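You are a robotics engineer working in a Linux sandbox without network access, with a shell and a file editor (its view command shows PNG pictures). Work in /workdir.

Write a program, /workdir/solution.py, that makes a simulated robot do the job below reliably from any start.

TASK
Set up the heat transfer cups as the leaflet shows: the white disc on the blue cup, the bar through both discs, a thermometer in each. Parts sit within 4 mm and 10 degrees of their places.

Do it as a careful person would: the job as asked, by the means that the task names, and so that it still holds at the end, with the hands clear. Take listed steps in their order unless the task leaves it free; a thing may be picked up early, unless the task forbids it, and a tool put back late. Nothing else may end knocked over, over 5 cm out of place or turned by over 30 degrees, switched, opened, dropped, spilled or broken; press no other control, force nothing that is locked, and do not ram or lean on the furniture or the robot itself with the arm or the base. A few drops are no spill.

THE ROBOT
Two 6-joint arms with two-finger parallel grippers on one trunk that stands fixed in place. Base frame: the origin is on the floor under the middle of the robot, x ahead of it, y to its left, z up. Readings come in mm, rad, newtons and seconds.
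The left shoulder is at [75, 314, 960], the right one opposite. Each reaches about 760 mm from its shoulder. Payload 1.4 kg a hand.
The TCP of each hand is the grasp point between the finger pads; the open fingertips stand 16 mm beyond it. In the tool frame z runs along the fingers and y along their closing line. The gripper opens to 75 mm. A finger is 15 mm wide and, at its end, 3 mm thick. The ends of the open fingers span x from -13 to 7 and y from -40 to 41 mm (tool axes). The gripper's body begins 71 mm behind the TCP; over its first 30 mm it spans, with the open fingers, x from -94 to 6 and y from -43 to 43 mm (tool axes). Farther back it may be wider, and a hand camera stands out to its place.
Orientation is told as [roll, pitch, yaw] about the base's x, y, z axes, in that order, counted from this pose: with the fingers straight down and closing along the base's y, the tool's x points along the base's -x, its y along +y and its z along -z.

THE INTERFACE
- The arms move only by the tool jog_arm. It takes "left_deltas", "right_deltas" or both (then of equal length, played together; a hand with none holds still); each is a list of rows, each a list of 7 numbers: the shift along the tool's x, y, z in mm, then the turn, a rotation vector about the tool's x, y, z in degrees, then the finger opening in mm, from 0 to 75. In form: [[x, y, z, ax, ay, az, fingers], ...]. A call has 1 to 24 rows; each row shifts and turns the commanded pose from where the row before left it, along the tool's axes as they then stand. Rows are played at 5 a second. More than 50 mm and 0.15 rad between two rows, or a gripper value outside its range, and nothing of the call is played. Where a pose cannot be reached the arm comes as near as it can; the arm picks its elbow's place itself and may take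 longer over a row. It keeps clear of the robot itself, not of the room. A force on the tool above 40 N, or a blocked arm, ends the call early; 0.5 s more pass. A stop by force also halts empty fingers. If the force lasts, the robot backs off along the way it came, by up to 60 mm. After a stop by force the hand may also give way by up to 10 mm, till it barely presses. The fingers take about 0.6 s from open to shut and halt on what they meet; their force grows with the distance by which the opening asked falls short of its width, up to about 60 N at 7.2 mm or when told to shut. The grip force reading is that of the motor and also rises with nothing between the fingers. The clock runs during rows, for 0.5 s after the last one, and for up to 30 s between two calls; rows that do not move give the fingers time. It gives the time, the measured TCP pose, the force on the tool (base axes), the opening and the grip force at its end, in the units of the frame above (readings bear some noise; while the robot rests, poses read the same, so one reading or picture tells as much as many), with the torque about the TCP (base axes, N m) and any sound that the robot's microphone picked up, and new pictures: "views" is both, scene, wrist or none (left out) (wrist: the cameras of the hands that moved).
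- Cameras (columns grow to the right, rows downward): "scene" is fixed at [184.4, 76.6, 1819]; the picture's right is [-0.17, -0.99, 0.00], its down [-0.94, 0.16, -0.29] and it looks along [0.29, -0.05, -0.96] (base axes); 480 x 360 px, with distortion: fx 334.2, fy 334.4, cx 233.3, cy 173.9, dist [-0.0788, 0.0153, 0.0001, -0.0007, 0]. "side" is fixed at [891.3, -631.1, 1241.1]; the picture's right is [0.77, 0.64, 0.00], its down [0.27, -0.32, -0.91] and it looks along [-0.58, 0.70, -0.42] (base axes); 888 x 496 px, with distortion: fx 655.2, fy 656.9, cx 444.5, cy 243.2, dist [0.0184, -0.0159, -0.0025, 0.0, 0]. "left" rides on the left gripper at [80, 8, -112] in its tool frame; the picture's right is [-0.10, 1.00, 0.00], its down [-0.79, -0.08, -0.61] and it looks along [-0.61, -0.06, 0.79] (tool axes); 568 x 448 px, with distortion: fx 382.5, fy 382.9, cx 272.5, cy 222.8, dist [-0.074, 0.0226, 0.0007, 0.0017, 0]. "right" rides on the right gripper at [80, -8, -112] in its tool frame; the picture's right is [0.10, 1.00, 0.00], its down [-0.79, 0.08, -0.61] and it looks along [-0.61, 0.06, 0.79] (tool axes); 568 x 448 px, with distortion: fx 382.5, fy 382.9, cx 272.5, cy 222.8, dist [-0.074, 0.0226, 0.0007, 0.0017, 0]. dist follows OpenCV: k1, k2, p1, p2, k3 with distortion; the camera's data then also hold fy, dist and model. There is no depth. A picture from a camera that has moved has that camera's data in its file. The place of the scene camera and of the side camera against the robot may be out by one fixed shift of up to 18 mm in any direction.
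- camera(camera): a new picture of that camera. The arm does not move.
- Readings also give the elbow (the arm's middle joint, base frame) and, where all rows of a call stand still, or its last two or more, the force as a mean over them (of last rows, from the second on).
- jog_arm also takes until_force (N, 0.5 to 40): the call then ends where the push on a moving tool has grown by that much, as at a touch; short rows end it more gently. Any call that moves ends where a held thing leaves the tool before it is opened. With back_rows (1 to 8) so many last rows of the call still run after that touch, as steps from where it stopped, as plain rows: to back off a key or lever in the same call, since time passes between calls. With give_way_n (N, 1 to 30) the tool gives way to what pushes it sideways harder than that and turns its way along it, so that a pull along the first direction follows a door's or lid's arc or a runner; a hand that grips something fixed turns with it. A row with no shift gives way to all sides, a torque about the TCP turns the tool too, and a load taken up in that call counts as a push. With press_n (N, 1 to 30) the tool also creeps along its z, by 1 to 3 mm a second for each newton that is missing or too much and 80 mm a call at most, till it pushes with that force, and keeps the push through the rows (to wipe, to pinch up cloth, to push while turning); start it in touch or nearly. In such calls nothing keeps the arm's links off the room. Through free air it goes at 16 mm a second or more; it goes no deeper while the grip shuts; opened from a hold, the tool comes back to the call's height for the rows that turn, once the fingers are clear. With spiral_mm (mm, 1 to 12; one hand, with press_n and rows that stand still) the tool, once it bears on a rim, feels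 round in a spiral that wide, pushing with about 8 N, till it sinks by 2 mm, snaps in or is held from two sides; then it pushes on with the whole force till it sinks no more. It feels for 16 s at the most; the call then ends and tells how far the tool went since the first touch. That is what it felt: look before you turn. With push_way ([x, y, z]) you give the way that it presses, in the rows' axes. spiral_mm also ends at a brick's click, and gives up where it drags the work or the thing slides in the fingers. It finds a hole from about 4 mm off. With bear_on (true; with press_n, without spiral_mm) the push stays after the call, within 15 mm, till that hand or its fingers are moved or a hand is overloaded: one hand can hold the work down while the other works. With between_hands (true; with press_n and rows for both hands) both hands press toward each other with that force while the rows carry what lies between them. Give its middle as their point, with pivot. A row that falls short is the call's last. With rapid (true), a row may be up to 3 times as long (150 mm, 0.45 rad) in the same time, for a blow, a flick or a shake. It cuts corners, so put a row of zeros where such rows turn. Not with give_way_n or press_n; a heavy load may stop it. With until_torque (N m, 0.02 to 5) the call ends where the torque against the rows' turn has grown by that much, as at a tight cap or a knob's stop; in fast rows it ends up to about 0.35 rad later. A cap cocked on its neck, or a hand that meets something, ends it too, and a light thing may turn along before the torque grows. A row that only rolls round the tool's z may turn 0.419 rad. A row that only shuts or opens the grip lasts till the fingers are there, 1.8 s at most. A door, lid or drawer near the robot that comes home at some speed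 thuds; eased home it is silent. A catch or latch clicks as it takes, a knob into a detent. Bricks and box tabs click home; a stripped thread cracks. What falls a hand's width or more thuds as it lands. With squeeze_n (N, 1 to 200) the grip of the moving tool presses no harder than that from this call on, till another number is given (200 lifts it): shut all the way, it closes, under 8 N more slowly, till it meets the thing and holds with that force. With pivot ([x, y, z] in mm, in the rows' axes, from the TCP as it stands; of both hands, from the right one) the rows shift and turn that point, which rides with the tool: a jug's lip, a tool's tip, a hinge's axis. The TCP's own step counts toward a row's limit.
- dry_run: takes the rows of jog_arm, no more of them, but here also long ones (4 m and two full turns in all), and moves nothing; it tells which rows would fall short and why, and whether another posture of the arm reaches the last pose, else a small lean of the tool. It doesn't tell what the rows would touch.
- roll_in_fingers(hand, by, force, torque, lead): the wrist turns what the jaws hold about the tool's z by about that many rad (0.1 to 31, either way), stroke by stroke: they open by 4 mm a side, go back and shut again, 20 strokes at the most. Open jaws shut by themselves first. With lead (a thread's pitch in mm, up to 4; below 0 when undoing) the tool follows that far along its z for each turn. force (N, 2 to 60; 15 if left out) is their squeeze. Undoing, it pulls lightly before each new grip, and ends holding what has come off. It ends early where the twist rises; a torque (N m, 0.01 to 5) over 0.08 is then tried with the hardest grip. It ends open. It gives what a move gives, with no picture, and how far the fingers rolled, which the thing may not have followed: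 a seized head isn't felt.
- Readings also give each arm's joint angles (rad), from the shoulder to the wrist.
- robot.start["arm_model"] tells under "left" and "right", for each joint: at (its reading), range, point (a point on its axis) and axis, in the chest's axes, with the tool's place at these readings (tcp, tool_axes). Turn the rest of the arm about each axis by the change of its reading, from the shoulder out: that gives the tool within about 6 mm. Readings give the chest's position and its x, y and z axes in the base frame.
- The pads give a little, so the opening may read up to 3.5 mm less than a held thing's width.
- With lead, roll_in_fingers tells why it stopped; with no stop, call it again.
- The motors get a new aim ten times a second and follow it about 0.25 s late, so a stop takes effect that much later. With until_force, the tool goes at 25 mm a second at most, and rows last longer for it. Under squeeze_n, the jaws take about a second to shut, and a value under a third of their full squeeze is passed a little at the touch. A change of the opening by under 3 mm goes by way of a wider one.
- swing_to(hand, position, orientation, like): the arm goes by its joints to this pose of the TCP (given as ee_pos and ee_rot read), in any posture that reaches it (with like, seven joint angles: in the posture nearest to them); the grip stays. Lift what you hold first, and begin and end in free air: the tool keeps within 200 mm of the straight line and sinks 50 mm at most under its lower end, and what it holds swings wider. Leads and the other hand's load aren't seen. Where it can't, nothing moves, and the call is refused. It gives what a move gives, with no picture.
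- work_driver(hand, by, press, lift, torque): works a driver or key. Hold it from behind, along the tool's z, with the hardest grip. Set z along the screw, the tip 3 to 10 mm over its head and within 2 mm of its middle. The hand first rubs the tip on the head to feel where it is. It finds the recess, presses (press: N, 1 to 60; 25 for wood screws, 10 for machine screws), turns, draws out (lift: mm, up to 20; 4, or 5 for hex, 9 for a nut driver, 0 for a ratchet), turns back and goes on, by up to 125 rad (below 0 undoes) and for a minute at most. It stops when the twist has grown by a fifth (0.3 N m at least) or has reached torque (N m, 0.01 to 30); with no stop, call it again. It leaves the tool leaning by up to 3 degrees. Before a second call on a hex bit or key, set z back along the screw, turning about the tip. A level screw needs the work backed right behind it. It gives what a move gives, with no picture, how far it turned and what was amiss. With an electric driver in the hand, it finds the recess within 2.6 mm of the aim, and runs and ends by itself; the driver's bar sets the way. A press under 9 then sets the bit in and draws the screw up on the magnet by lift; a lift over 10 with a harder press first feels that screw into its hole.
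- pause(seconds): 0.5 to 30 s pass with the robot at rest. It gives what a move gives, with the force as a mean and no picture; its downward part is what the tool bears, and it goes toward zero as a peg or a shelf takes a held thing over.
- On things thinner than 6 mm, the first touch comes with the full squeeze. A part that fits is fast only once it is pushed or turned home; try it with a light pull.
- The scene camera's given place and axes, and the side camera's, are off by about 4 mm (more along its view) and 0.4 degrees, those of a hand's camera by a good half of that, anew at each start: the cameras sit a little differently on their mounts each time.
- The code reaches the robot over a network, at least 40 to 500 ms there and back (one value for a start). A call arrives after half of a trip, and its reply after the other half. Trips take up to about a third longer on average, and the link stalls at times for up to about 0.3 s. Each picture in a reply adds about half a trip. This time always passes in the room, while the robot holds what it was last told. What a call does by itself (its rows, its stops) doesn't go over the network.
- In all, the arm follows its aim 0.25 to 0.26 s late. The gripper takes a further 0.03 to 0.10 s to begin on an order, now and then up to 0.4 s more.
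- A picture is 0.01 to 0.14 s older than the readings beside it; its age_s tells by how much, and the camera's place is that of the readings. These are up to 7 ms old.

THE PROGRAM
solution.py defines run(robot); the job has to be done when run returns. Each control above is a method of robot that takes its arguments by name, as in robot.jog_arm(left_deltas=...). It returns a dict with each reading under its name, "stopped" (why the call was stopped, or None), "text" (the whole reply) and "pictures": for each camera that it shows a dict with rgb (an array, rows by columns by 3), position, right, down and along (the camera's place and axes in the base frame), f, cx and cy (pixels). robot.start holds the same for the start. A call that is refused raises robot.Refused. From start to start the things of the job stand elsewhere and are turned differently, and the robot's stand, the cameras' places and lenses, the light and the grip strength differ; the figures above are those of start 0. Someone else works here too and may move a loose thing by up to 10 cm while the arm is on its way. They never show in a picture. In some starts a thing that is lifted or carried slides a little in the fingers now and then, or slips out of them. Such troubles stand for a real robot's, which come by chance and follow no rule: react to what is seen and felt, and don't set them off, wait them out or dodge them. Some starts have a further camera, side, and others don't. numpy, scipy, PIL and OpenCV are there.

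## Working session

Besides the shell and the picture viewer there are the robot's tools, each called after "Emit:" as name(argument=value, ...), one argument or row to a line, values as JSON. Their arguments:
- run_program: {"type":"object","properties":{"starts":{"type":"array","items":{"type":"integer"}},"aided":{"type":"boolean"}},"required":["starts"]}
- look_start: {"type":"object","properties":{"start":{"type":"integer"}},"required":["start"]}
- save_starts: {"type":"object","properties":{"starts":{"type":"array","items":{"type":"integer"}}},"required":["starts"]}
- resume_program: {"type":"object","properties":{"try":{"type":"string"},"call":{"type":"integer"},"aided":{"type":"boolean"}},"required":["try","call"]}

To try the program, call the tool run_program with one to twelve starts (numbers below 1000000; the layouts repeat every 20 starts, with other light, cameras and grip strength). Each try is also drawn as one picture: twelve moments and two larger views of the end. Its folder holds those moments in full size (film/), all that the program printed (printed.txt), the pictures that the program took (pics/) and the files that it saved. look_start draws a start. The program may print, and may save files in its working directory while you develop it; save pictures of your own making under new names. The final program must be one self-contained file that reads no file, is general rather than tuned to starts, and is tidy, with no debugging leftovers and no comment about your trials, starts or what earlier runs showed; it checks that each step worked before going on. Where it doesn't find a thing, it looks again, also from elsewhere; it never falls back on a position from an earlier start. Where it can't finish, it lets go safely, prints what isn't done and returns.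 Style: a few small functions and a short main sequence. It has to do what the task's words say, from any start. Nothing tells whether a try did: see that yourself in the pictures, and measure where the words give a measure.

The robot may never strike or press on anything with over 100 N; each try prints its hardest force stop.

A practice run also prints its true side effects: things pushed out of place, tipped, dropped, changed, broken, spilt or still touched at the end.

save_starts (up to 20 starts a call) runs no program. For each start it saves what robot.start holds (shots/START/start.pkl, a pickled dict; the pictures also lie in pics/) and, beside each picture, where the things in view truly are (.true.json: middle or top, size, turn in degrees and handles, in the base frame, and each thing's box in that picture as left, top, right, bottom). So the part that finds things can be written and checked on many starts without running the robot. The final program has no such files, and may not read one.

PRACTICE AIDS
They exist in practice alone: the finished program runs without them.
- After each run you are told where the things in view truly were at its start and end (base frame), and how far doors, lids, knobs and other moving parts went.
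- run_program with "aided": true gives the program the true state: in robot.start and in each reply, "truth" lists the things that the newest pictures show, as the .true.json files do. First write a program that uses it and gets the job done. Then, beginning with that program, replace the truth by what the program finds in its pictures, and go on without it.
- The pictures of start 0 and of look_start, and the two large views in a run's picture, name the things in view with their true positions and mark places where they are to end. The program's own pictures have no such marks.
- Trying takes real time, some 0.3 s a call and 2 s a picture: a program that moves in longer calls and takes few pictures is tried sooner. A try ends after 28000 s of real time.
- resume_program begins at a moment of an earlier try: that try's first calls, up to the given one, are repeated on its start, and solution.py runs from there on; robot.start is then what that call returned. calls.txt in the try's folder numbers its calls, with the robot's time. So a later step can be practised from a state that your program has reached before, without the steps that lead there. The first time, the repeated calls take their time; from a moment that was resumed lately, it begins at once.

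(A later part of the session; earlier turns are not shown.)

View /workdir/v/a.png

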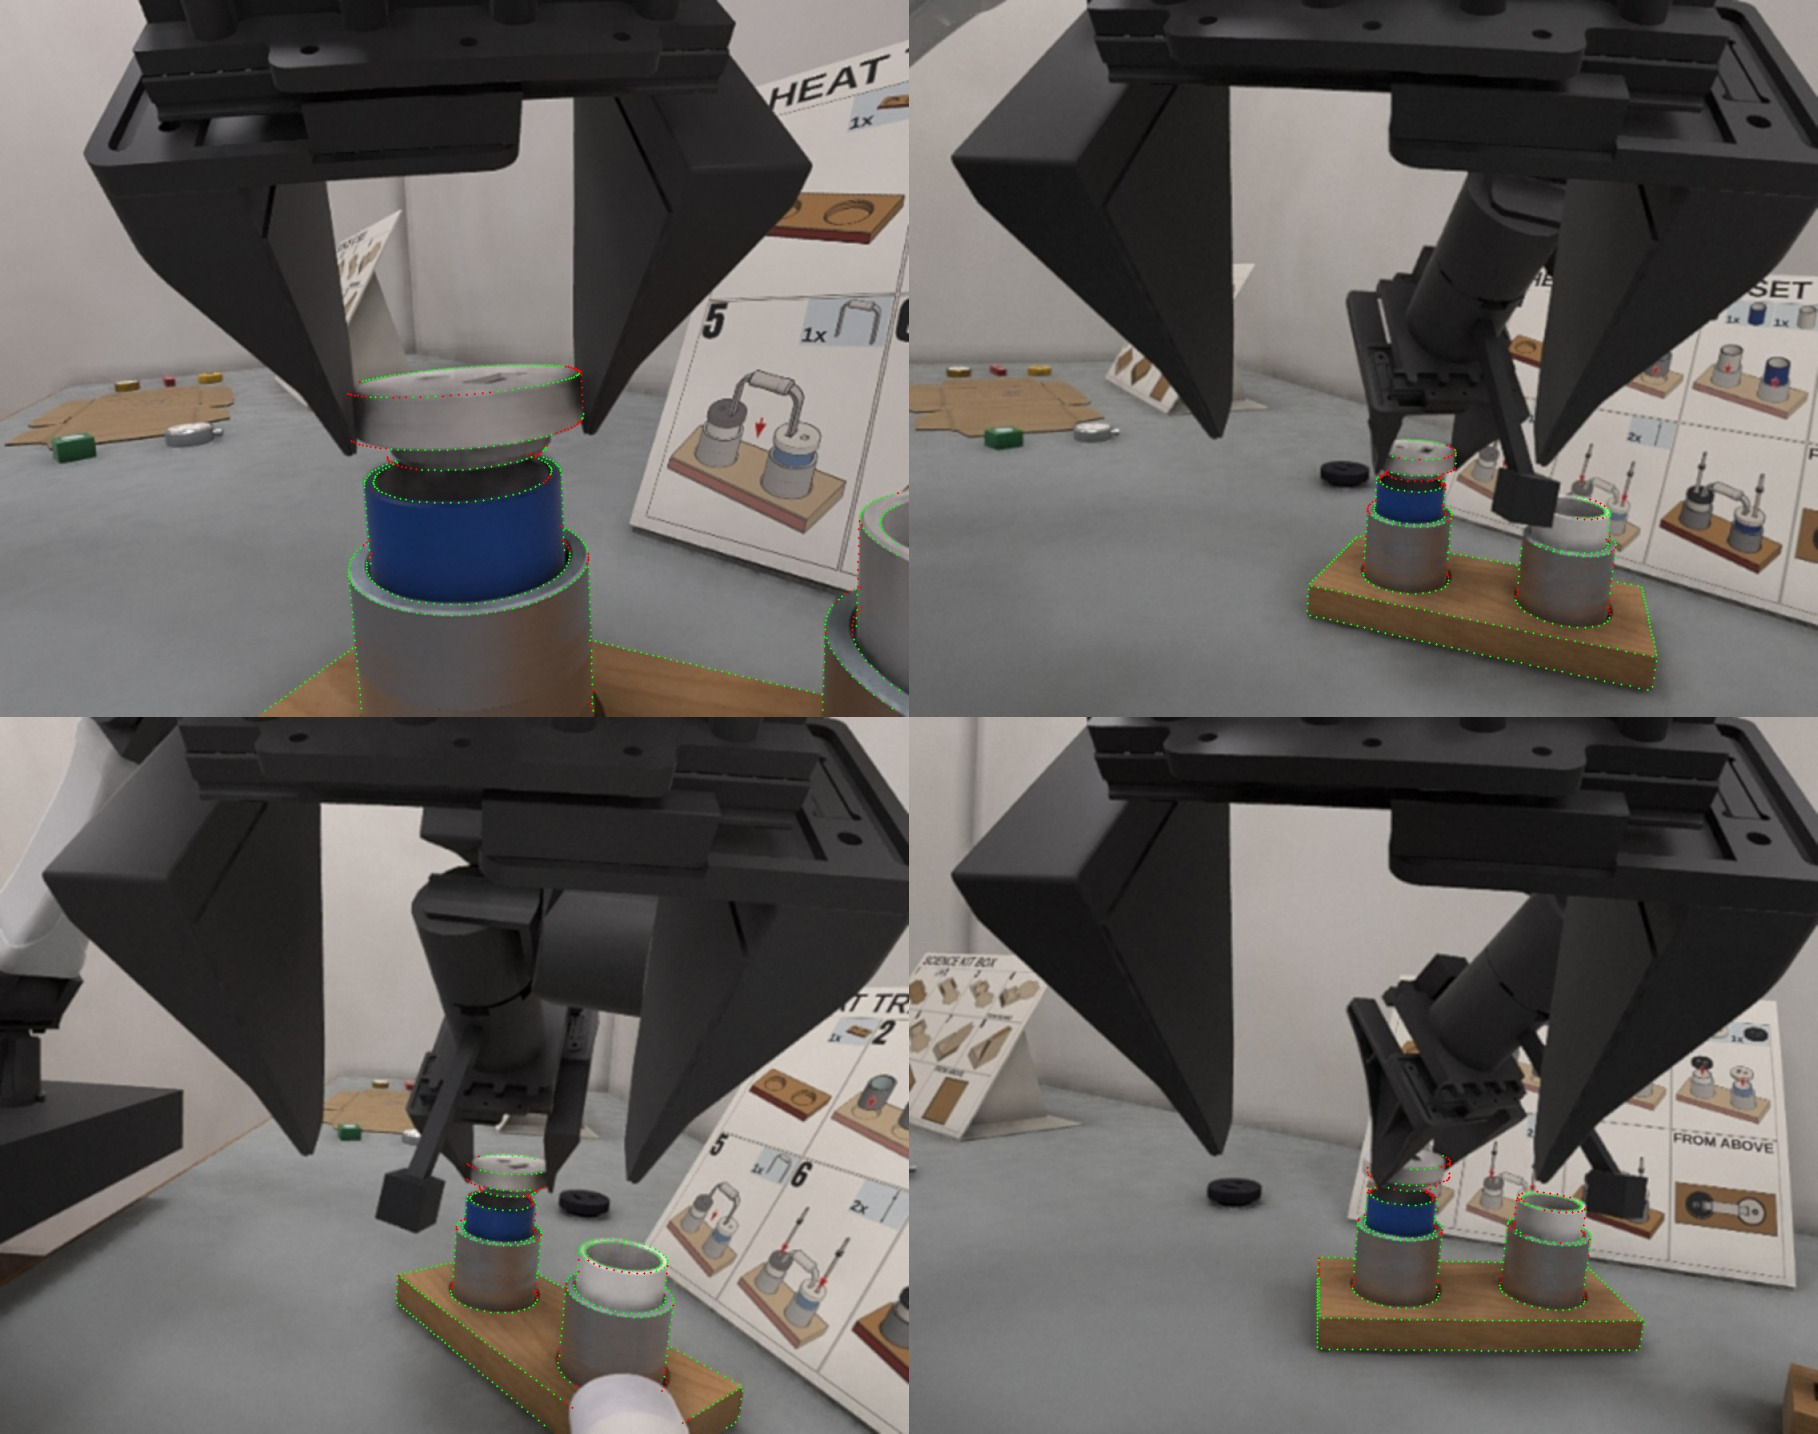

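```bash
cd /workdir; cp -r src bak/src10; cat src/a_geom.py src/b_shapes.py src/d_vision.py
```

```text
"""Sets up the heat transfer cups as the leaflet shows, guided by the hand cameras."""
from itertools import chain

import cv2
import numpy as np
from scipy.linalg import block_diag
from scipy.spatial import ConvexHull
from scipy.spatial.transform import Rotation

X, Y, Z = np.eye(3)
DEG = np.pi / 180
TABLE = 740.0
SIDES = ("left", "right")


class Trouble(Exception):
    """A step did not work out."""


# ---------------------------------------------------------------- poses

def rot(vector):
    return Rotation.from_rotvec(vector).as_matrix()


def rotvec(matrix):
    return Rotation.from_matrix(matrix[..., :3, :3]).as_rotvec()


def pose(turn=np.eye(3), place=(0, 0, 0)):
    """4x4 pose(s) from rotation matrices and positions; both broadcast."""
    place = np.asarray(place, float)
    out = np.zeros(np.broadcast_shapes(turn.shape[:-2], place.shape[:-1]) + (4, 4))
    out[..., :3, :3], out[..., :3, 3], out[..., 3, 3] = turn, place, 1
    return out


def about(axis, angle):
    angle = np.asarray(angle, float)
    return rot(angle.reshape(-1, 1) * axis).reshape(angle.shape + (3, 3))


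def upright(x, y, z, yaw=0.0):
    return pose(about(Z, yaw), np.stack(np.broadcast_arrays(x, y, z), -1))


def shifted(frame, shift):
    return pose(place=shift) @ frame


def inv(frame):
    return np.linalg.inv(frame)


def apply(frame, points):
    return points @ np.swapaxes(frame[..., :3, :3], -1, -2) + frame[..., None, :3, 3]


def unit(vector):
    return vector / np.maximum(np.linalg.norm(vector, axis=-1, keepdims=True), 1e-9)


def wrap(angle):
    return (angle + np.pi) % (2 * np.pi) - np.pi


def yaw_of(frame):
    return np.arctan2(frame[1, 0], frame[0, 0])


def tilt_of(frame):
    return np.arccos(np.clip(frame[2, 2], -1, 1))


def twisted(frame, twist):
    return frame @ pose(rot(twist[3:]), twist[:3])


def adjoint(frame):
    """Carries a twist (shift, turn) given in the frame into the frame's parent."""
    turn, lever = frame[:3, :3], np.cross(frame[:3, 3], frame[:3, :3].T).T
    return np.block([[turn, lever], [np.zeros((3, 3)), turn]])


def between(start, end, count):
    """Evenly spaced poses after start, up to end."""
    shares = np.arange(1, count + 1)[:, None] / count
    return pose(start[:3, :3] @ rot(shares * rotvec(inv(start) @ end)), start[:3, 3] + shares * (end - start)[:3, 3])


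def spread(shift, turn):
    """Standard deviations of a twist from mm and degrees, each one number or three."""
    return np.r_[np.ones(3) * shift, np.ones(3) * turn * DEG]


def standing(shift, turn):
    """The doubt about a thing that rests on the table."""
    return spread((shift, shift, 0.3), (0.1, 0.1, turn))


# ---------------------------------------------------------------- the arms

BASES = {"left": np.array([60.0, 300, 960]), "right": np.array([60.0, -300, 960])}
LIMITS = np.array([[-2.5, 2.5], [-1.536, 2.059], [0.28, 3.054], [-1.536, 1.536],
                   [-1.536, 1.536], [-2.059, 2.059]])
SHOULDER, UPPER, FORE, WRIST, PALM = 20.0, 264.0, np.array([245.0, 0, 60]), 74.0, np.array([44.0, 0, 166.3])
FINGERS_DOWN = np.diag([-1.0, 1, -1])


def links(side, q):
    """Poses of the six joints' links and of the tool."""
    q = np.moveaxis(np.asarray(q), -1, 0)
    steps = [pose(about(Z, q[0]), BASES[side]), pose(about(Y, q[1]), SHOULDER * X),
             pose(about(Y, q[2] - np.pi / 2), UPPER * Z), pose(about(Y, q[3]), FORE),
             pose(about(Z, q[4]), WRIST * X), pose(about(Y, np.pi / 2) @ about(Z, q[5])), pose(place=PALM)]
    for i in range(1, 7):
        steps[i] = steps[i - 1] @ steps[i]
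    return steps


def forward(side, q):
    return links(side, q)[-1]


def joint_twists(side, q):
    """The base-frame twist that each joint causes, as columns."""
    return np.array([adjoint(link)[:, axis] for link, axis in zip(links(side, q), (5, 4, 4, 4, 5, 5))]).T


def inverse(side, tool):
    """Joint angles for tool pose(s); NaN where the arm is too short."""
    x, y, z = (tool[..., :3, i] for i in range(3))
    wrist = tool[..., :3, 3] - PALM[0] * x - PALM[2] * z - BASES[side]
    heading = np.arctan2(wrist[..., 1], wrist[..., 0])
    c, s = np.cos(heading), np.sin(heading)
    dip = wrap(np.arctan2(-z[..., 2], z[..., 0] * c + z[..., 1] * s) - np.pi / 2) + np.pi / 2
    out = np.hypot(wrist[..., 0], wrist[..., 1]) - SHOULDER - WRIST * np.cos(dip)
    up, fore = wrist[..., 2] + WRIST * np.sin(dip), np.linalg.norm(FORE)
    cosine = (out ** 2 + up ** 2 - UPPER ** 2 - fore ** 2) / (2 * UPPER * fore)
    bend = np.where(cosine < 1.03, np.arccos(np.clip(cosine, -1, 1)), np.nan)
    shoulder = np.arctan2(out, up) - np.arctan2(fore * np.sin(bend), UPPER + fore * np.cos(bend))
    elbow = bend + np.arctan2(FORE[2], FORE[0])
    under = -np.stack([np.sin(dip) * c, np.sin(dip) * s, np.cos(dip)], -1)
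    swing = np.arcsin(np.clip(z[..., 1] * c - z[..., 0] * s, -1, 1))
    roll = np.arctan2(-(under * y).sum(-1), (under * x).sum(-1))
    return np.stack([heading, shoulder, elbow, dip + np.pi / 2 - shoulder - elbow, swing, roll], -1)


def read_joints(reply, side):
    turn = Rotation.from_euler("xyz", reply[side + "_ee_rot"]).as_matrix()
    return inverse(side, pose(turn @ FINGERS_DOWN, reply[side + "_ee_pos"]))


def slack(q):
    """How far the joints are from their nearest limit (negative when out of reach)."""
    return np.nan_to_num(np.minimum(q - LIMITS[:, 0], LIMITS[:, 1] - q), nan=-1.0).min(-1)


def hand_turn(yaw, pitch, roll=0.0):
    """The tool's axes: from fingers down, leaning forward by pitch and sideways by roll."""
    return about(Z, yaw) @ about(X, roll) @ about(Y, -np.asarray(pitch)) @ FINGERS_DOWN


# ---------------------------------------------------------------- shapes

# How an edge looks from outside to inside: weights of brightness and of red minus blue.
ANY, LIGHT, DARK, WOOD, BLUE = (0, 0), (1, 0), (-1, 0), (0, 1), (0, -1)
FACETS = 18


def convex(corners):
    """Face planes (n, d) of a convex solid, repeated to a common number."""
    planes = np.unique(ConvexHull(corners).equations.round(5), axis=0)
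    return np.resize(planes, (FACETS, 4))


def edge_rows(points, along, inward, look):
    return np.hstack([np.broadcast_to(a, (len(points), n))
                      for a, n in ((points, 3), (along, 3), (inward, 3), (look, 2))])


def moved_edges(frame, edges):
    return np.hstack([apply(frame, edges[:, :3]), edges[:, 3:6] @ frame[:3, :3].T, edges[:, 6:9] @ frame[:3, :3].T, edges[:, 9:]])


def line(start, end, step):
    count = max(2, int(np.linalg.norm(end - start) / step))
    return start + np.outer((np.arange(count) + 0.5) / count, end - start)


def circle(axis, radius, step):
    """Unit vectors all round an axis."""
    angle = np.linspace(0, 2 * np.pi, max(12, int(2 * np.pi * radius / step)), endpoint=False)
    first = unit(np.cross(axis, Y))
    return np.outer(np.cos(angle), first) + np.outer(np.sin(angle), np.cross(axis, first))


def corner_edges(points, cap, wall, eye, looks):
    """Edges where a cap and a wall meet; looks: of the cap's outline, the wall's and the crease."""
    sight = eye - points
    cap, wall = np.broadcast_to(cap, points.shape), np.broadcast_to(wall, points.shape)
    sees_cap, sees_wall = (sight * cap).sum(1) > 0, (sight * wall).sum(1) > 0
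    cases = (sees_cap & ~sees_wall, -wall), (sees_wall & ~sees_cap, -cap), (sees_cap & sees_wall, -wall)
    return [edge_rows(points, np.cross(cap, wall), inward, look)[seen]
            for (seen, inward), look in zip(cases, looks) if look is not None]


class Tube:
    """A solid cylinder from start to end; caps: the looks of its two rims, which are rounded by bevel."""

    def __init__(self, start, end, radius, look=None, caps=((), ()), bevel=0.0):
        self.start, self.end, self.radius = np.array(start, float), np.array(end, float), radius
        self.axis, self.look, self.caps, self.bevel = unit(self.end - self.start), look, caps, bevel
        rim = (radius - bevel) * circle(self.axis, 16.5, 2 * np.pi)
        self.corners = np.vstack([self.start + rim, self.end + rim])

    def edges(self, eye, step):
        radial, rows = circle(self.axis, self.radius, step), []
        for centre, cap, looks in zip((self.start, self.end), (-self.axis, self.axis), self.caps):
            rows += corner_edges(centre + self.radius * radial - self.bevel * (radial + cap), cap, radial, eye, looks)
        away = eye - self.start - self.axis * ((eye - self.start) @ self.axis)
        graze = np.arccos(min(1.0, self.radius / np.linalg.norm(away)))
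        for sign in (1, -1) if self.look is not None else ():
            out = rot(sign * graze * self.axis) @ unit(away)
            rows.append(edge_rows(line(self.start, self.end, step) + self.radius * out, self.axis, -out, self.look))
        return rows


class Box:
    """A solid box between two corners; caps: its ends that have edges; crease: the look of the top against the walls."""

    def __init__(self, low, high, look=None, crease=None, caps=(Z, -Z)):
        self.centre, self.half = np.add(low, high) / 2, np.subtract(high, low) / 2
        self.look, self.crease, self.caps = look, crease, caps
        self.corners = self.centre + self.half * (2 * np.indices((2, 2, 2)).reshape(3, -1)[::-1].T - 1)

    def edges(self, eye, step):
        rows = []
        for cap, wall in [(c, w) for c in self.caps for w in (X, -X, Y, -Y)] + [(c, w) for c in (X, -X) for w in (Y, -Y)]:
            middle, half = self.centre + self.half * (cap + wall), self.half * np.cross(cap, wall)
            looks = self.look, self.look, self.crease if cap[2] > 0 else None
            rows += corner_edges(line(middle - half, middle + half, step), cap, wall, eye, looks)
        return rows


class Mouth:
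    """A round (size: radius) or oblong (size: half sides) opening in a top face, with a chamfer."""
    corners = None

    def __init__(self, centre, size, chamfer, look=DARK):
        self.centre, self.size, self.chamfer, self.look = np.array(centre, float), size, chamfer, look

    def edges(self, eye, step):
        if eye[2] < self.centre[2] + 0.25 * np.linalg.norm(eye - self.centre):
            return []
        if np.isscalar(self.size):
            outs = circle(Z, self.size, step / 2 if self.size < 10 else step)
            points = self.centre + self.size * outs
        else:
            half = np.r_[self.size, 0]
            sides = [(line(-half * along, half * along, step / 2) + half * out, out) for out, along in ((X, Y), (-X, Y), (Y, X), (-Y, X))]
            points, outs = self.centre + np.vstack([p for p, _ in sides]), np.vstack([0 * p + out for p, out in sides])
        seeming = np.minimum(((eye - points) * outs).sum(1, keepdims=True) / (eye - points)[:, 2:], 1)
        return [edge_rows(points + self.chamfer * seeming * outs, np.cross(Z, outs), -outs, self.look)]


class Placed:
    """A shape under an affine map."""

    def __init__(self, shape, matrix):
        self.shape, self.matrix, self.corners = shape, matrix, apply(matrix, shape.corners)

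    def edges(self, eye, step):
        return [moved_edges(self.matrix, rows) for rows in self.shape.edges(apply(inv(self.matrix), eye[None])[0], step)]


class Sheet:
    """A leaning sheet with these four corners; the room beneath it counts as solid."""

    def __init__(self, outline, look):
        self.outline, self.look = np.array(outline, float), look
        self.corners = np.vstack([self.outline, self.outline * (1, 1, 0)])

    def edges(self, eye, step):
        return [edge_rows(line(start, end, step), unit(end - start), unit(self.outline.mean(0) - (start + end) / 2), self.look)
                for start, end in zip(self.outline, np.roll(self.outline, 1, axis=0))]


def solids_of(parts):
    return np.array([convex(part.corners) for part in parts if part.corners is not None])


def moved_solids(frame, solids):
    return solids @ inv(frame)


FINGER = np.array([(x, y, z) for x, thick, z in ((9, 4, 17), (-13, 4, 17), (11, 27, -56), (11, 27, -71), (-94, 12, -56), (-94, 12, -71))
                   for y in (-1, thick)], float)
FINGER_SOLIDS = [convex(FINGER * (1, sign, 1)) for sign in (1, -1)]
PALM_SOLIDS = solids_of([Box((-96, -52, -101), (10, 52, -62)), Tube((-44, 0, -200), (-44, 0, -100), 34)])


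def hand_solids(opening):
    fingers = [moved_solids(pose(place=sign * opening / 2 * Y), solid) for sign, solid in zip((1, -1), FINGER_SOLIDS)]
    return np.concatenate([fingers, PALM_SOLIDS])


def hidden(points, eyes, solids):
    """Which points lie in or behind one of the solids, seen from the eye or eyes."""
    points, eyes = np.broadcast_arrays(points, eyes)
    ends, starts = (np.c_[a.reshape(-1, 3), np.ones(a.size // 3)].T for a in (points, eyes))
    out = np.zeros(ends.shape[1], bool)
    for solid in solids + (0, 0, 0, 0.6):
        near, far = solid @ starts, solid @ ends
        maybe = ~((near > 0) & (far > 0)).any(0)
        if maybe.any():
            near, slope = near[:, maybe], (far - near)[:, maybe] + 1e-9
            out[maybe] |= np.where(slope < 0, -near / slope, 0).max(0) < np.where(slope > 0, -near / slope, 1).min(0).clip(max=1)
    return out.reshape(points.shape[:-1])


# ---------------------------------------------------------------- pictures

PAD = 200


def camera_pose(data):
    axes = np.array([data["right"], data["down"], data["along"]]).T
    return pose(Rotation.from_matrix(axes).as_matrix(), data["position"])


class Picture:
    """One camera picture with its lens and its brightness and colour gradients."""

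    def __init__(self, data, camera):
        self.rgb, self.camera = np.asarray(data["rgb"], np.float32), camera
        self.size = np.array(self.rgb.shape[1::-1])
        self.focal = np.array([data["f"], data.get("fy", data["f"])])
        self.centre = np.array([data["cx"], data["cy"]])
        self.dist = np.array(data.get("dist", np.zeros(5)))
        smooth = cv2.GaussianBlur(self.rgb, (0, 0), 0.9)
        tone = smooth / np.median(smooth, axis=(0, 1)) * np.median(smooth)
        layers = smooth.mean(2), 0.6 * (tone[..., 0] - tone[..., 2])
        self.slopes = np.dstack([cv2.Sobel(a, cv2.CV_32F, 1 - k, k) / 8 for a in layers for k in (0, 1)])
        self.noise = 0.6 + 1.5 * np.median(np.linalg.norm(self.slopes, axis=2))
        self.covered = np.zeros(self.size[::-1], bool)
        self.maps = {}

    def project(self, points):
        """Pixels of points given in the camera's frame."""
        x, y = np.moveaxis(np.clip(points[..., :2] / np.maximum(points[..., 2:], 1), -1.3, 1.3), -1, 0)
        k1, k2, p1, p2, k3 = self.dist
        r2 = x * x + y * y
        gain = 1 + r2 * (k1 + r2 * (k2 + r2 * k3)) + 2 * p1 * y + 2 * p2 * x
        return np.stack([x * gain + p2 * r2, y * gain + p1 * r2], -1) * self.focal + self.centre

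    def inside(self, pixels, border=3):
        return ((pixels > border) & (pixels < self.size - 1 - border)).all(-1)

    def outline(self, edges):
        """Pixels and inward normals of edges given in the camera's frame."""
        pixels = self.project(edges[:, :3])
        along, inward = (self.project(edges[:, :3] + 0.1 * edges[:, k:k + 3]) - pixels for k in (3, 6))
        normals = unit(along[:, ::-1] * (1, -1))
        return pixels, normals * np.sign((normals * inward).sum(1, keepdims=True) + 1e-12)

    def rays(self, pixels):
        """The lines of sight through pixels, in the base's axes."""
        rays = (pixels - self.centre) / self.focal
        rays *= 1 - self.dist[0] * (rays ** 2).sum(1, keepdims=True)
        return np.c_[rays, np.ones(len(rays))] @ self.camera.pose()[:3, :3].T

    def cover(self, solids):
        """Notes the pixels that are filled by these solids."""
        rows, columns = np.mgrid[2:self.size[1]:4, 2:self.size[0]:4]
        eye = self.camera.point()
        mask = hidden(eye + 2000 * self.rays(np.c_[columns.ravel(), rows.ravel()]), eye, solids).reshape(rows.shape)
        self.covered |= cv2.resize(mask.astype(np.uint8), tuple(self.size), interpolation=cv2.INTER_NEAREST) > 0

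    def colours(self, points):
        """The colours at those of these points that are in view."""
        pixels = self.project(apply(inv(self.camera.pose()), points))
        columns, rows = np.round(pixels[self.inside(pixels)]).astype(int).T
        return self.rgb[rows, columns][~self.covered[rows, columns]]

    def response(self, slopes, normals, looks):
        """Edge strength across the normals, and its merit from 0 to 1."""
        across = slopes[..., ::2] * normals[..., :1] + slopes[..., 1::2] * normals[..., 1:]
        power, signed = slopes[..., ::2] ** 2 + slopes[..., 1::2] ** 2, looks.any(-1)
        strength = np.where(signed, (across * looks).sum(-1), np.linalg.norm(across, axis=-1))
        power = np.where(signed, (power * looks ** 2).sum(-1), power.sum(-1))
        return strength, (strength.clip(0) ** 2 / (power + 1e-6)) ** 3 * power / (power + self.noise ** 2)

    def trace(self, pixels, normals, looks, reach):
        """For each point, the offset along its normal to the likeliest edge, and that edge's merit."""
        steps = np.arange(-reach - 0.5, reach + 0.6, 0.5)
        spots = pixels[:, None] + steps[:, None] * normals[:, None]
        tangents = normals[:, None, ::-1] * (1, -1)
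        slopes = sum(cv2.remap(self.slopes, (spots + t * tangents).astype(np.float32), None, cv2.INTER_CUBIC)
                     for t in (-1.5, 0, 1.5)) / 3
        strength, merit = self.response(slopes, normals[:, None], looks[:, None])
        before, here, after = strength[:, :-2], strength[:, 1:-1], strength[:, 2:]
        offsets = steps[1:-1] + (0.25 * (before - after) / np.minimum(before - 2 * here + after, -1e-6)).clip(-0.5, 0.5)
        merit = np.where((here >= before) & (here > after), merit[:, 1:-1], 0)
        liking = merit * np.abs(here) ** 0.3 * np.exp(-(steps[1:-1] / reach) ** 2)
        best = np.arange(len(pixels)), liking.argmax(1)
        return offsets[best], merit[best]

    def merit_map(self, look, sector):
        """Half-size map of nearby edges with this look and direction, with a wide neutral border."""
        if (look, sector) not in self.maps:
            normal = np.array([np.cos(sector * np.pi / 8), np.sin(sector * np.pi / 8)], np.float32)
            merit = self.response(self.slopes[::2, ::2], normal, np.array(look, np.float32))[1]
            merit = cv2.GaussianBlur(cv2.dilate(merit, np.ones((2, 2))), (0, 0), 0.9)
            merit -= 0.7 * cv2.blur(merit, (15, 15))
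            merit[self.covered[::2, ::2]] = 0.15
            self.maps[look, sector] = np.pad(merit, PAD, constant_values=0.15)
        return self.maps[look, sector]

    def shift_scores(self, pixels, normals, looks, reach):
        """The outline's mean merit for every shift of up to twice reach pixels, in steps of two."""
        sectors = np.round(np.arctan2(normals[:, 1], normals[:, 0]) * 8 / np.pi).astype(int) % 16
        cells = np.clip(np.round(pixels / 2 + 0.5), reach - PAD, self.size // 2 + PAD - reach - 1).astype(int) + PAD
        return sum(self.merit_map(tuple(look), sector)[y - reach:y + reach + 1, x - reach:x + reach + 1]
                   for (x, y), sector, look in zip(cells, sectors, looks)) / len(cells)
```

```bash
cd /workdir; cat src/e_world.py src/f_survey.py; cat lint.py; which black ruff autopep8 yapf; python -c "import black" 
```

```text
# ---------------------------------------------------------------- the estimate

class Frame:
    """A pose relative to a parent frame; its six unknown corrections are part of one Kalman state."""

    def __init__(self, world, parent, local, sigma, kind=None):
        self.parent, self.local, self.kind = parent, local, kind
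        self.span = slice(len(world.cov), len(world.cov) + 6)
        world.cov = np.pad(world.cov, (0, 6))
        world.frames.append(self)
        world.loosen(self, sigma)

    def pose(self, state=None):
        local = self.local if state is None else twisted(self.local, state[self.span])
        return local if self.parent is None else self.parent.pose(state) @ local

    def twists(self, state):
        """How the frame's base-frame twist depends on the state."""
        out = np.zeros((6, len(state))) if self.parent is None else self.parent.twists(state)
        out[:, self.span] = adjoint(self.pose(state))
        return out

    def correct(self, state):
        self.local = twisted(self.local, state[self.span])

    def solids(self, state=None):
        return moved_solids(self.pose(state), SOLIDS[self.kind])

    def root(self):
        return self.parent.root() if self.parent is not None and self.parent.kind else self

    def point(self, local=(0, 0, 0)):
        return apply(self.pose(), np.array([local], float))[0]


class Hand(Frame):
    """A hand; in place of a local pose it has the offsets of its arm's joint readings."""

    def __init__(self, world, side, sigma):
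        super().__init__(world, None, np.zeros(6), sigma)
        self.side, self.joints, self.opening = side, np.zeros(6), 75.0

    @property
    def offsets(self):
        return self.local

    def angles(self, state=None):
        return self.joints + self.offsets + (0 if state is None else state[self.span])

    def pose(self, state=None):
        return forward(self.side, self.angles(state))

    def twists(self, state):
        out = np.zeros((6, len(state)))
        out[:, self.span] = joint_twists(self.side, self.angles(state))
        return out

    def correct(self, state):
        self.local = self.local + state[self.span]

    def solids(self, state=None):
        return arm_solids(self.side, self.angles(state), self.opening)


SOLIDS = {kind: solids_of(parts) for kind, parts in SHAPES.items()}
MIDDLES = {kind: parts[0].corners.mean(0) * Z for kind, parts in SHAPES.items()}
HEIGHTS = {kind: max(part.corners[:, 2].max() for part in parts if part.corners is not None) for kind, parts in SHAPES.items()}
WOODEN = ("holder", "stand", "block")
PIXEL_NOISE = 0.8


def level_axes(kind, place):
    """The base's axes at the middle of a thing with this pose, in its own frame."""
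    return pose(place[:3, :3].T, MIDDLES[kind])


def split_like(rows, parts):
    return np.split(rows, np.cumsum([len(part) for part in parts])[:-1])


class Match:
    """The edges of some things fitted to a picture; each thing may stray a little from the state, as models are not exact."""

    def __init__(self, world, picture, things, state=None):
        self.world, self.picture, self.things = world, picture, list(things)
        self.state = np.zeros(len(world.cov)) if state is None else state
        self.strays, self.surprise = np.zeros((len(things), 6)), 0.0
        self.scores, self.counts = np.zeros((2, len(things)))
        self.relate()
        self.leeway = block_diag(*map(self.stray_doubt, self.things, self.relatives))

    def relate(self):
        camera, places = self.picture.camera, [thing.pose(self.state) for thing in self.things]
        view, twists = inv(camera.pose(self.state)), camera.twists(self.state)
        self.relatives = [twisted(view @ place, stray) for place, stray in zip(places, self.strays)]
        self.link = np.vstack([adjoint(inv(place)) @ (thing.twists(self.state) - twists) for thing, place in zip(self.things, places)])

    def stray_doubt(self, thing, relative):
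        """Distance shows less well than bearing; least of all how a thin tube leans toward the camera of its own hand."""
        middle = MIDDLES[thing.kind]
        root = np.c_[adjoint(pose(place=middle)) * spread(0.15, 0.25), np.r_[0.004 * (inv(relative)[:3, 3] - middle), 0, 0, 0]]
        if thing.kind == "thermometer" and thing.parent is not None and thing.parent is self.picture.camera.parent:
            root = np.c_[root, adjoint(inv(thing.local))[:, 4] * 6 * DEG]
        return root @ root.T

    def prior(self):
        return self.link @ self.world.cov @ self.link.T + self.leeway

    def visible_edges(self, spacing=4.0, past_hand=False):
        """For each thing, the edges that the camera can see, in the thing's frame."""
        hand, edges = self.picture.camera.parent, []
        solids = [self.world.solids([hand, *self.things], self.state) @ self.picture.camera.pose(self.state)]
        if hand is not None and not past_hand:
            solids.append(hand_solids(hand.opening) @ self.picture.camera.local)
        for thing, relative in zip(self.things, self.relatives):
            eye = inv(relative)[:3, 3]
            step = spacing * np.linalg.norm(eye - MIDDLES[thing.kind]) / self.picture.focal[0]
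            edges.append(np.vstack([rows for part in SHAPES[thing.kind] for rows in part.edges(eye, step)]))
            solids.append(moved_solids(relative, SOLIDS[thing.kind]))
        points = np.vstack([apply(relative, rows[:, :3]) for relative, rows in zip(self.relatives, edges)])
        shown = (points[:, 2] > 30) & self.picture.inside(self.picture.project(points), -60 if past_hand else 3)
        shown[shown] = ~hidden(points[shown], np.zeros(3), np.concatenate(solids))
        return [rows[keep] for rows, keep in zip(edges, split_like(shown, edges))]

    def outline(self, edges, twists=None):
        relatives = self.relatives if twists is None else map(twisted, self.relatives, twists.reshape(-1, 6))
        return self.picture.outline(np.vstack([moved_edges(relative, rows) for relative, rows in zip(relatives, edges)]))

    def sensitivity(self, edges, pixels, normals):
        """Pixels moved along the normals for each part of each thing's twist."""
        moves = [self.outline(edges, np.tile(0.1 * axis, len(edges)))[0] - pixels for axis in np.eye(6)[:3]]
        rates = 10 * np.stack([(move * normals).sum(1) for move in moves], 1)
        rates = np.hstack([rates, np.cross(np.vstack(edges)[:, :3], rates)])
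        return block_diag(*split_like(rates, edges))

    def swelling(self, edges):
        """Pixels by which the edges may lie off because a glass tube seems thinner or thicker than it is."""
        return np.vstack([(thing.kind == "thermometer") * np.abs(rows[:, 5:6]) * np.c_[np.ones(len(rows)), rows[:, 2] / 100 - 1]
                          for thing, rows in zip(self.things, edges)])

    def solve(self, edges, pixels, normals, offsets, weights, scale):
        """One robust Gauss-Newton step against the prior."""
        rates, swelling, prior = self.sensitivity(edges, pixels, normals), self.swelling(edges), self.prior()
        wanted, misses = offsets + rates @ (self.link @ self.state + self.strays.ravel()), offsets
        for _ in range(4):
            trust = weights / (1 + (misses / scale) ** 2) ** 2
            swollen = np.linalg.solve(swelling.T * trust @ swelling + np.eye(2), swelling.T * trust)
            weighted = rates.T * trust - rates.T * trust @ swelling @ swollen
            self.information = weighted @ rates
            pull = np.linalg.solve(np.eye(len(prior)) + self.information @ prior, weighted @ wanted)
            misses = wanted - rates @ prior @ pull
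            misses -= swelling @ (swollen @ misses)
        self.state, self.strays = self.world.cov @ self.link.T @ pull, (self.leeway @ pull).reshape(-1, 6)
        self.surprise = pull @ prior @ pull
        self.relate()

    def refine(self, reaches=(5, 4, 3, 2, 2)):
        for reach in reaches:
            edges = self.visible_edges()
            self.counts, self.scores = np.array([len(rows) for rows in edges]), np.zeros(len(edges))
            if self.counts.sum() < 12:
                break
            pixels, normals = self.outline(edges)
            offsets, merit = self.picture.trace(pixels, normals, np.vstack(edges)[:, 9:], reach)
            self.scores = np.array([part.sum() for part in split_like(merit / (1 + (offsets / 1.2) ** 4), edges)])
            dev("fit", self, edges, pixels, normals, offsets, merit)
            self.solve(edges, pixels, normals, offsets, merit / PIXEL_NOISE ** 2, 0.6 * reach)
        return self

    def guesses(self, rng):
        """The best few fits among poses drawn from the prior and shifted over the picture."""
        edges = self.visible_edges(6.0, past_hand=True)
        count = sum(map(len, edges))
        if count < 8:
            return []
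        edges = [rows[::count // 130 + 1] for rows in edges]
        draws = rng.multivariate_normal(np.zeros(len(self.link)), self.prior(), 40, method="eigh") * np.r_[0, np.full(39, 1.3)][:, None]
        outlines = [self.outline(edges, draw) for draw in draws]
        middles = np.array([pixels.mean(0) for pixels, _ in outlines])
        if np.std([pixels for pixels, _ in outlines], axis=0).max() < 1.8:
            return []
        scatter = np.cov((middles - middles[0]).T) + 9 * np.eye(2)
        reach = int(np.clip(1.5 * np.sqrt(scatter.diagonal().max()), 4, PAD / 2 - 1))
        grid = 2.0 * np.moveaxis(np.mgrid[-reach:reach + 1, -reach:reach + 1][::-1], 0, -1)
        penalty = 0.01 * ((grid @ inv(scatter)) * grid).sum(-1)
        scores = np.array([self.picture.shift_scores(pixels - middle + middles[0], normals, np.vstack(edges)[:, 9:], reach)
                           for (pixels, normals), middle in zip(outlines, middles)]) - penalty
        found = []
        for _ in range(4):
            best, row, column = np.unravel_index(scores.argmax(), scores.shape)
            scores[:, max(row - 2, 0):row + 3, max(column - 2, 0):column + 3] = -1
            target = outlines[best][0] - middles[best] + middles[0] + grid[row, column]
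            guess = Match(self.world, self.picture, self.things)
            for _ in range(2):
                pixels, normals = guess.outline(edges)
                guess.solve(edges, pixels, normals, ((target - pixels) * normals).sum(1), 0.3, 1e4)
            found.append(guess.refine())
        return found

    def worth(self):
        return self.scores.sum() / (self.counts.sum() + 15) - 0.004 * self.surprise / len(self.things) ** 0.5

    def evidence(self):
        """Like worth, but it also counts how many edges are explained."""
        return self.scores.sum() - 0.35 * self.counts.sum() - 0.5 * self.surprise

    def departure(self):
        """By how many pixels the more telling edges lie from where they were expected."""
        edges = self.visible_edges()
        (pixels, normals), expected = self.outline(edges), Match(self.world, self.picture, self.things).outline(edges)[0]
        return np.percentile(np.abs(((pixels - expected) * normals).sum(1)), 90)

    def seen(self):
        """The things that fit, if the whole does."""
        fits = self.scores > 4.3 + self.counts * [0.52 if thing.kind in WOODEN else 0.36 for thing in self.things]
        return [thing for thing, fit in zip(self.things, fits) if fit and self.worth() > 0.33 and self.counts.sum() > 25]


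class World:
    """Where hands, cameras and things are, with one covariance for all of them."""

    def __init__(self):
        self.frames, self.cov = [], np.zeros((0, 0))
        self.rng = np.random.default_rng(0)

    def solids(self, but=(), state=None):
        frames = [frame for frame in self.frames if (frame.kind or isinstance(frame, Hand)) and frame not in but]
        return np.concatenate([STAND_SOLIDS] + [frame.solids(state) for frame in frames])

    def loosen(self, frame, sigma, axes=np.eye(4)):
        """Adds doubt to a frame's pose; sigma holds in the given axes of that frame."""
        root = adjoint(axes) * sigma
        self.cov[frame.span, frame.span] += root @ root.T

    def settle(self, frame, parent, place, sigma, axes=np.eye(4)):
        """Gives a frame a new parent and pose and forgets what was known of it."""
        frame.parent, frame.local = parent, place if parent is None else inv(parent.pose()) @ place
        self.cov[frame.span], self.cov[:, frame.span] = 0, 0
        self.loosen(frame, sigma, axes)

    def turn(self, frame, change):
        """Changes a frame's pose in its own axes, keeping what is known of it."""
        frame.local = frame.local @ change
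        self.cov[frame.span] = adjoint(inv(change)) @ self.cov[frame.span]
        self.cov[:, frame.span] = self.cov[:, frame.span] @ adjoint(inv(change)).T

    def doubt(self, frame, other, point):
        """How unsure it is where a frame lies sideways against another, at a point of the other."""
        state = np.zeros(len(self.cov))
        link = adjoint(pose(place=-other.point(point)))[:2] @ (frame.twists(state) - other.twists(state))
        return np.sqrt(np.linalg.eigvalsh(link @ self.cov @ link.T).max())

    def memory(self):
        return self.cov.copy(), [frame.local for frame in self.frames]

    def recall(self, memory):
        self.cov = memory[0].copy()
        for frame, local in zip(self.frames, memory[1]):
            frame.local = local

    def family(self, root):
        return [frame for frame in self.frames if frame.kind and frame.root() is root]

    def search(self, picture, things):
        start = Match(self, picture, things)
        return max(start.guesses(self.rng) + [start.refine()], key=Match.worth)

    def best_match(self, picture, things):
        """Fits things where they are expected or, if that is clearly better, as slid in the fingers or over the table."""
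        match, cov, root = self.search(picture, things), self.cov.copy(), things[0]
        if root.root() is root and match.counts.sum() > 40 and (match.worth() < 0.55 or match.surprise > 20):
            if root.parent:
                self.loosen(root, spread((5, 0.5, 5), (1, 10, 5)), inv(root.local))
            else:
                self.loosen(root, standing(20, 10), level_axes(root.kind, root.pose()))
            other = self.search(picture, things)
            if other.seen() and other.worth() > max(0.45, match.worth() + 0.08) and other.departure() > 5.5:
                dev("slid", root.kind, round(match.worth(), 2), round(other.worth(), 2), other.state[root.span] / spread(1, 1), round(other.departure(), 1), root.parent is picture.camera.parent)
                return other
            self.cov = cov
        return match

    def accept(self, match):
        cross = self.cov @ match.link.T
        gain = np.linalg.solve(np.eye(len(match.link)) + match.information @ match.prior(), match.information)
        self.cov = self.cov - cross @ gain @ cross.T
        self.cov = (self.cov + self.cov.T) / 2
        for frame in self.frames:
            frame.correct(match.state)
        dev("match", match)

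    def see(self, picture, things):
        """Fits things to a picture as one group, then those that are left over singly; gives those that fit."""
        match = self.best_match(picture, things)
        seen = match.seen()
        dev("miss" if not seen else "hit", match)
        if seen:
            self.accept(match if seen == things else Match(self, picture, seen, match.state).refine((2, 2)))
        return seen + [thing for thing in things if len(things) > 1 and thing not in seen and self.see(picture, [thing])]


# ---------------------------------------------------------------- finding things by colour

def ring(radius, height, count=12):
    return radius * circle(Z, count + 0.5, 2 * np.pi) + height * Z


def patch(xs, ys, height):
    return np.array([(x, y, height) for x in xs for y in ys], float)


def border(half_x, half_y, height):
    return np.vstack([patch(np.linspace(-0.8, 0.8, 5) * half_x, (-half_y, half_y), height),
                      patch((-half_x, half_x), np.linspace(-0.7, 0.7, 4) * half_y, height)])


def leaflet_face(xs, shares):
    return np.array([(x, -96 + 190 * share, 265 * share) for x in xs for share in shares])


# Ranges of log brightness and of log red over blue, both against the table top.
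TONES = {"table": (-0.4, 0.18, -0.12, 0.15), "wood": (-0.45, 0.5, 0.6, 1.3), "white": (0.3, 2, -0.15, 0.3),
         "black": (-5, -0.85, -0.35, 0.3), "blue": (-1.2, 0.2, -4, -0.45), "rim": (0.1, 1, -0.35, -0.02),
         "pale": (0.15, 2, -0.02, 0.3), "shade": (-1.6, -0.3, -0.4, 0.3), "dim": (-1.6, 0, -0.6, 0.3)}
# For each kind: the turn after which it looks the same again, and groups of points with their tone.
COLOURS = {
    "leaflet": (2 * np.pi, [(leaflet_face(np.linspace(-195, 195, 9), (0.03, 0.45, 0.85)), "white"),
                            (leaflet_face((-203, 203), np.linspace(0.1, 0.95, 6)), "white"),
                            (patch(np.linspace(-200, 200, 9), [-112], 0), "table"),
                            (leaflet_face((-226, 226), np.linspace(0.05, 0.6, 5)), "table")]),
    "holder": (np.pi, [(border(102, 40, 25), "wood"), (patch((-12, 0, 12), (-20, 20), 25), "wood"), (border(124, 62, 10), "table")]),
    "stand": (np.pi, [(border(56, 22, 30), "wood"), (patch((-22, -11, 0, 11, 22), (-5, 5), 125), "white"),
                      (border(76, 42, 15), "table")]),
    "block": (np.pi, [(border(22, 49, 45), "wood"), (patch([0], (-12, 0, 12), 45), "wood"), (border(46, 73, 25), "table")]),
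    "blue cup": (0, [(ring(23, 70), "blue"), (ring(19, 25), "blue"), (ring(8, 75), "dim"), (ring(46, 40), "table")]),
    "white disc": (0, [(ring(22, 20), "white"), (ring(40, 15), "table")]),
    "black disc": (0, [(ring(22, 20), "black"), (ring(8, 20), "black"), (ring(42, 15), "table")]),
    "sleeve": (0, [(ring(27.5, 60), "rim"), (ring(15, 60), "shade"), (ring(48, 35), "table")]),
    "white cup": (0, [(ring(22.5, 75), "pale"), (ring(9, 75), "dim"), (ring(46, 40), "table")]),
}
ENOUGH = {"blue cup": 0.7, "sleeve": 1.09, "white cup": 1.05, "white disc": 1.1}
CELL = 2.5
AREA = np.arange(40, 1100, CELL), np.arange(-800, 850, CELL)


class Plan:
    """A picture seen as maps of the table top, one for each height and tone."""

    def __init__(self, picture):
        self.picture, self.layers, self.maps = picture, {}, {}
        rgb = np.log(cv2.GaussianBlur(picture.rgb, (0, 0), 0.5) + 6)
        self.tones = np.dstack([rgb.mean(2), rgb[..., 0] - rgb[..., 2]])
        self.tones[picture.covered] = np.nan
        middle = self.layer(0)[70:260, 150:500].reshape(-1, 2)
        counts, *bins = np.histogram2d(*middle[np.isfinite(middle[:, 0])].T, (np.arange(4, 5.6, 0.04), np.arange(-0.5, 0.5, 0.02)))
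        peak = np.unravel_index(cv2.GaussianBlur(counts, (0, 0), 1.5).argmax(), counts.shape)
        self.table = np.array([edges[i:i + 2].mean() for edges, i in zip(bins, peak)], np.float32)

    def layer(self, height):
        if height not in self.layers:
            grid = np.stack(np.broadcast_arrays(AREA[0][::4, None], AREA[1][::4], TABLE + height), -1)
            pixels = self.picture.project(apply(inv(self.picture.camera.pose()), grid)).astype(np.float32)
            pixels = cv2.warpAffine(pixels, 4.0 * np.eye(2, 3), (len(AREA[1]), len(AREA[0])), borderMode=cv2.BORDER_REPLICATE)
            self.layers[height] = cv2.remap(self.tones, pixels, None, cv2.INTER_LINEAR, borderValue=(np.nan,) * 4)
        return self.layers[height]

    def tone_map(self, tone, height):
        if (tone, height) not in self.maps:
            values, limits = np.moveaxis(self.layer(height) - self.table, 2, 0), np.reshape(TONES[tone], (2, 2)).tolist()
            outside = sum(((v - v.clip(*limit)) / soft) ** 2 for v, limit, soft in zip(values, limits, (0.12, 0.08)))
            self.maps[tone, height] = np.pad(np.nan_to_num(np.exp(-outside), nan=0.35), 120, constant_values=0.35)
        return self.maps[tone, height]

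    def scores(self, groups, turn):
        rows, columns, total = len(AREA[0]), len(AREA[1]), 1.0
        for points, tone in groups:
            cells = np.round(points @ turn.T / (CELL, CELL, 5)).astype(int) + (120, 120, 0)
            fit = sum(self.tone_map(tone, 5 * z)[x:x + rows, y:y + columns] for x, y, z in cells) / len(cells)
            total = total * (0.1 + 0.9 * fit)
        return total ** (1 / len(groups))

    def candidates(self, kind, count=5):
        """The best places for a kind of thing, as (score, pose)."""
        period, groups = COLOURS[kind]
        yaws = np.arange(0, period or 0.01, 6 * DEG)
        best, which = 0.0, 0
        for i, yaw in enumerate(yaws):
            score = self.scores(groups, about(Z, yaw))
            best, which = np.maximum(best, score), np.where(score > best, i, which)
        found = []
        for _ in range(count):
            x, y = np.unravel_index(best.argmax(), best.shape)
            found.append((best[x, y], upright(AREA[0][x], AREA[1][y], TABLE, yaws[which[x, y]])))
            best[max(x - 18, 0):x + 19, max(y - 18, 0):y + 19] = 0
        return found


NOWHERE = upright(0, 0, -3000)


def spot(world, picture, thing):
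    """Looks for a thing all over a picture, by its colours and then its edges."""
    sigma, trials = standing(60, 10 if COLOURS[thing.kind][0] else 0), []
    former = thing.local
    world.settle(thing, None, former, sigma)
    others = world.solids()
    for score, place in Plan(picture).candidates(thing.kind):
        if score > 0.45 and distance(place[:3, 3] + 10 * Z, others) > 15:
            thing.local = place = place @ upright(0, 0, 0, np.pi * (COLOURS[thing.kind][0] == np.pi and place[:, 0] @ former[:, 0] < 0))
            match = Match(world, picture, world.family(thing)).refine((4, 3, 2, 2))
            trials.append((score + 0.6 * match.worth(), place, match))
            dev("trial", thing, score, match)
    score, place, match = max(trials, key=lambda trial: trial[0], default=(0, NOWHERE, None))
    found = score > ENOUGH.get(thing.kind, 1.0)
    thing.local = place if found else former
    if found:
        world.accept(match)
        world.loosen(thing, sigma / 25)
        picture.cover(thing.solids())
    return found


# ---------------------------------------------------------------- finding what has fallen

# How a part lies on the table: its turn, and the height of its middle.
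LYING = {"sleeve": (about(Y, 90 * DEG), 30.05), "white cup": (about(Y, 90 * DEG), 24.6), "blue cup": (about(Y, 90 * DEG), 24.6),
         "bar": (about(Y, 87.4 * DEG) @ about(Z, 90 * DEG), 10.2), "thermometer": (about(Y, 88.9 * DEG), 5.4)}


def has_toppled(place):
    return tilt_of(place) > 45 * DEG


def lying(kind, step):
    """The poses of a part that lies at the origin, for headings step degrees apart."""
    turn, height = LYING[kind]
    return upright(0, 0, height, np.arange(0, 360, step) * DEG) @ pose(turn) @ pose(place=-MIDDLES[kind])


def end_over_end(kind):
    return pose(about(Y, np.pi), 2 * MIDDLES[kind])


def grown(mask, pixels):
    return cv2.dilate(np.uint8(mask), np.ones((2 * pixels + 1,) * 2))


def odd_places(picture, former):
    """The places on the table at which something has turned up since a former picture; the largest come first."""
    bare = cv2.medianBlur(np.uint8(picture.rgb), 45)
    now, *others = (np.log(cv2.GaussianBlur(np.float32(rgb), (0, 0), 0.7) + 10) for rgb in (picture.rgb, former, bare))
    change = np.min([np.abs(now - other - np.median(now - other, axis=(0, 1))).max(2) for other in others], axis=0)
    odd = (change > 0.13) & (grown(picture.covered, 2) == 0)
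    count, labels, _, middles = cv2.connectedComponentsWithStats(grown(odd, 3))
    sizes, eye, rays = np.bincount(labels[odd], change[odd], count), picture.camera.point(), picture.rays(middles)
    places = (eye + rays * (TABLE + 15 - eye[2]) / rays[:, 2:])[:, :2]
    return [places[i] for i in np.argsort(-sizes) if sizes[i] > 2 and 170 < places[i, 0] < 950 and abs(places[i, 1]) < 700][:4]


def propped(kind, place, angle, eye):
    """The pose of a lying part that is seen in the same direction, but leans on something, turned by this angle."""
    middle = apply(place, MIDDLES[kind][None])[0]
    place = pose(rot(angle * unit(np.cross(place[:3, 2], eye - middle))), middle) @ shifted(place, -middle)
    rise = TABLE - apply(place, skin(SHAPES[kind]))[:, 2].min()
    return shifted(place, (eye - middle) * rise / (eye - middle)[2])


def seek(world, picture, part, place):
    """Fits a part near a place by its edges alone: standing, lying or leaning on something; tells whether it is there."""
    def rest(start, shift, turn, leans):
        foot = points[apply(start, points)[:, 2].argmin()] if leans else MIDDLES[kind]
        world.settle(part, None, start, spread((shift, shift, 1), turn) if leans else standing(shift, turn), pose(start[:3, :3].T, foot))

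    def trial(*start):
        rest(*start)
        match = world.search(picture, [part])
        return match.evidence(), part.pose(match.state)

    def best(fits, farthest):
        placed = apply(np.array([end for _, end in fits]), points)
        gaps, sunk = distance(placed, world.solids(but=[part])).min(1), TABLE - placed[..., 2].min(1)
        evidence = [evidence for evidence, _ in fits] * (-8 < gaps) * (gaps < farthest) * (sunk < 7)
        return evidence.max(), fits[evidence.argmax()][1]

    kind, eye, points = part.kind, picture.camera.point(), np.vstack([skin(SHAPES[part.kind]), MIDDLES[part.kind]])
    flat = [trial(start, 35, 7, False) for start in upright(*place, TABLE) @ [np.eye(4), *lying(kind, 15)]]
    leaning = [trial(propped(kind, start, angle * DEG, eye), 14, 9, True)
               for _, start in sorted(flat, key=lambda fit: -fit[0])[:4] for angle in (-28, -12, 0, 12, 28)]
    flat, leaning = best(flat, np.inf), best(leaning, 20)
    leans = leaning[0] > max(1.15 * flat[0] + 8, 24)
    evidence, start = leaning if leans else flat
    dev("seek", part, [flat], leaning)
    rest(start, 6, 6 if leans else 3, leans)
    if evidence > 18 and world.see(picture, [part]):
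        return True
    part.local = NOWHERE
    return False


def face_mouth(world, picture, cup):
    """Turns the model of a cup or sleeve the right way round, if an end is in view: an open one is darker at its near rim."""
    if (inv(cup.pose()) @ picture.camera.pose())[2, 3] < MIDDLES[cup.kind][2]:
        world.turn(cup, end_over_end(cup.kind))
    top, eye = HEIGHTS[cup.kind], picture.camera.point()
    sight = unit((inv(cup.pose()) @ picture.camera.pose())[:3, 3] - top * Z)
    spots = [apply(cup.pose(), ring(3, top) + offset * unit(sight * (1, 1, 0))) for offset in (-13, 13)]
    far, near = (picture.colours(points[~hidden(points, eye, world.solids(but=[cup, picture.camera.parent]))]) for points in spots)
    if sight[2] < 0.25 or min(len(far), len(near)) < 8:
        return False
    dev("mouth", cup.kind, sight[2], np.log(np.median(far) / np.median(near)), 0)
    if np.median(far) < 1.19 * np.median(near):
        world.turn(cup, end_over_end(cup.kind))
    return True
import ast,re,sys,collections
src=open('final.py').read(); t=ast.parse(src)
words=collections.Counter(re.findall(r'[A-Za-z_]\w*',src))
for n in ast.walk(t):
    if isinstance(n,(ast.FunctionDef,ast.ClassDef)) and words[n.name]<2 and n.name!='run': print('unused def',n.name)
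    if isinstance(n,ast.Attribute) and isinstance(n.ctx,ast.Store) and words[n.attr]<2: print('unused attr',n.attr)
    if isinstance(n,ast.FunctionDef):
        st=[x.id for x in ast.walk(n) if isinstance(x,ast.Name) and isinstance(x.ctx,ast.Store)]+[a.arg for a in n.args.args]
        ld={x.id for x in ast.walk(n) if isinstance(x,ast.Name) and isinstance(x.ctx,ast.Load)}
        u={s for s in st if s not in ld and s not in('_','self')}
        if u: print('unused local',n.name,u)
        if n.end_lineno-n.lineno>24: print('long',n.name,n.end_lineno-n.lineno)
for n in t.body:
    if isinstance(n,ast.Assign):
        for x in ast.walk(n):
            if isinstance(x,ast.Name) and isinstance(x.ctx,ast.Store) and words[x.id]<2: print('unused',x.id)
L=src.split('\n'); print(len(L),'lines; >120:',sum(len(l)>120 for l in L),'>130:',sum(len(l)>130 for l in L),'max',max(map(len,L)), 'dev' in words)which: no black in (/usr/local/sbin:/usr/local/bin:/usr/sbin:/usr/bin:/sbin:/bin)
which: no ruff in (/usr/local/sbin:/usr/local/bin:/usr/sbin:/usr/bin:/sbin:/bin)
which: no autopep8 in (/usr/local/sbin:/usr/local/bin:/usr/sbin:/usr/bin:/sbin:/bin)
which: no yapf in (/usr/local/sbin:/usr/local/bin:/usr/sbin:/usr/bin:/sbin:/bin)
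Traceback (most recent call last):
  File "<string>", line 1, in <module>
    import black
ModuleNotFoundError: No module named 'black'
```

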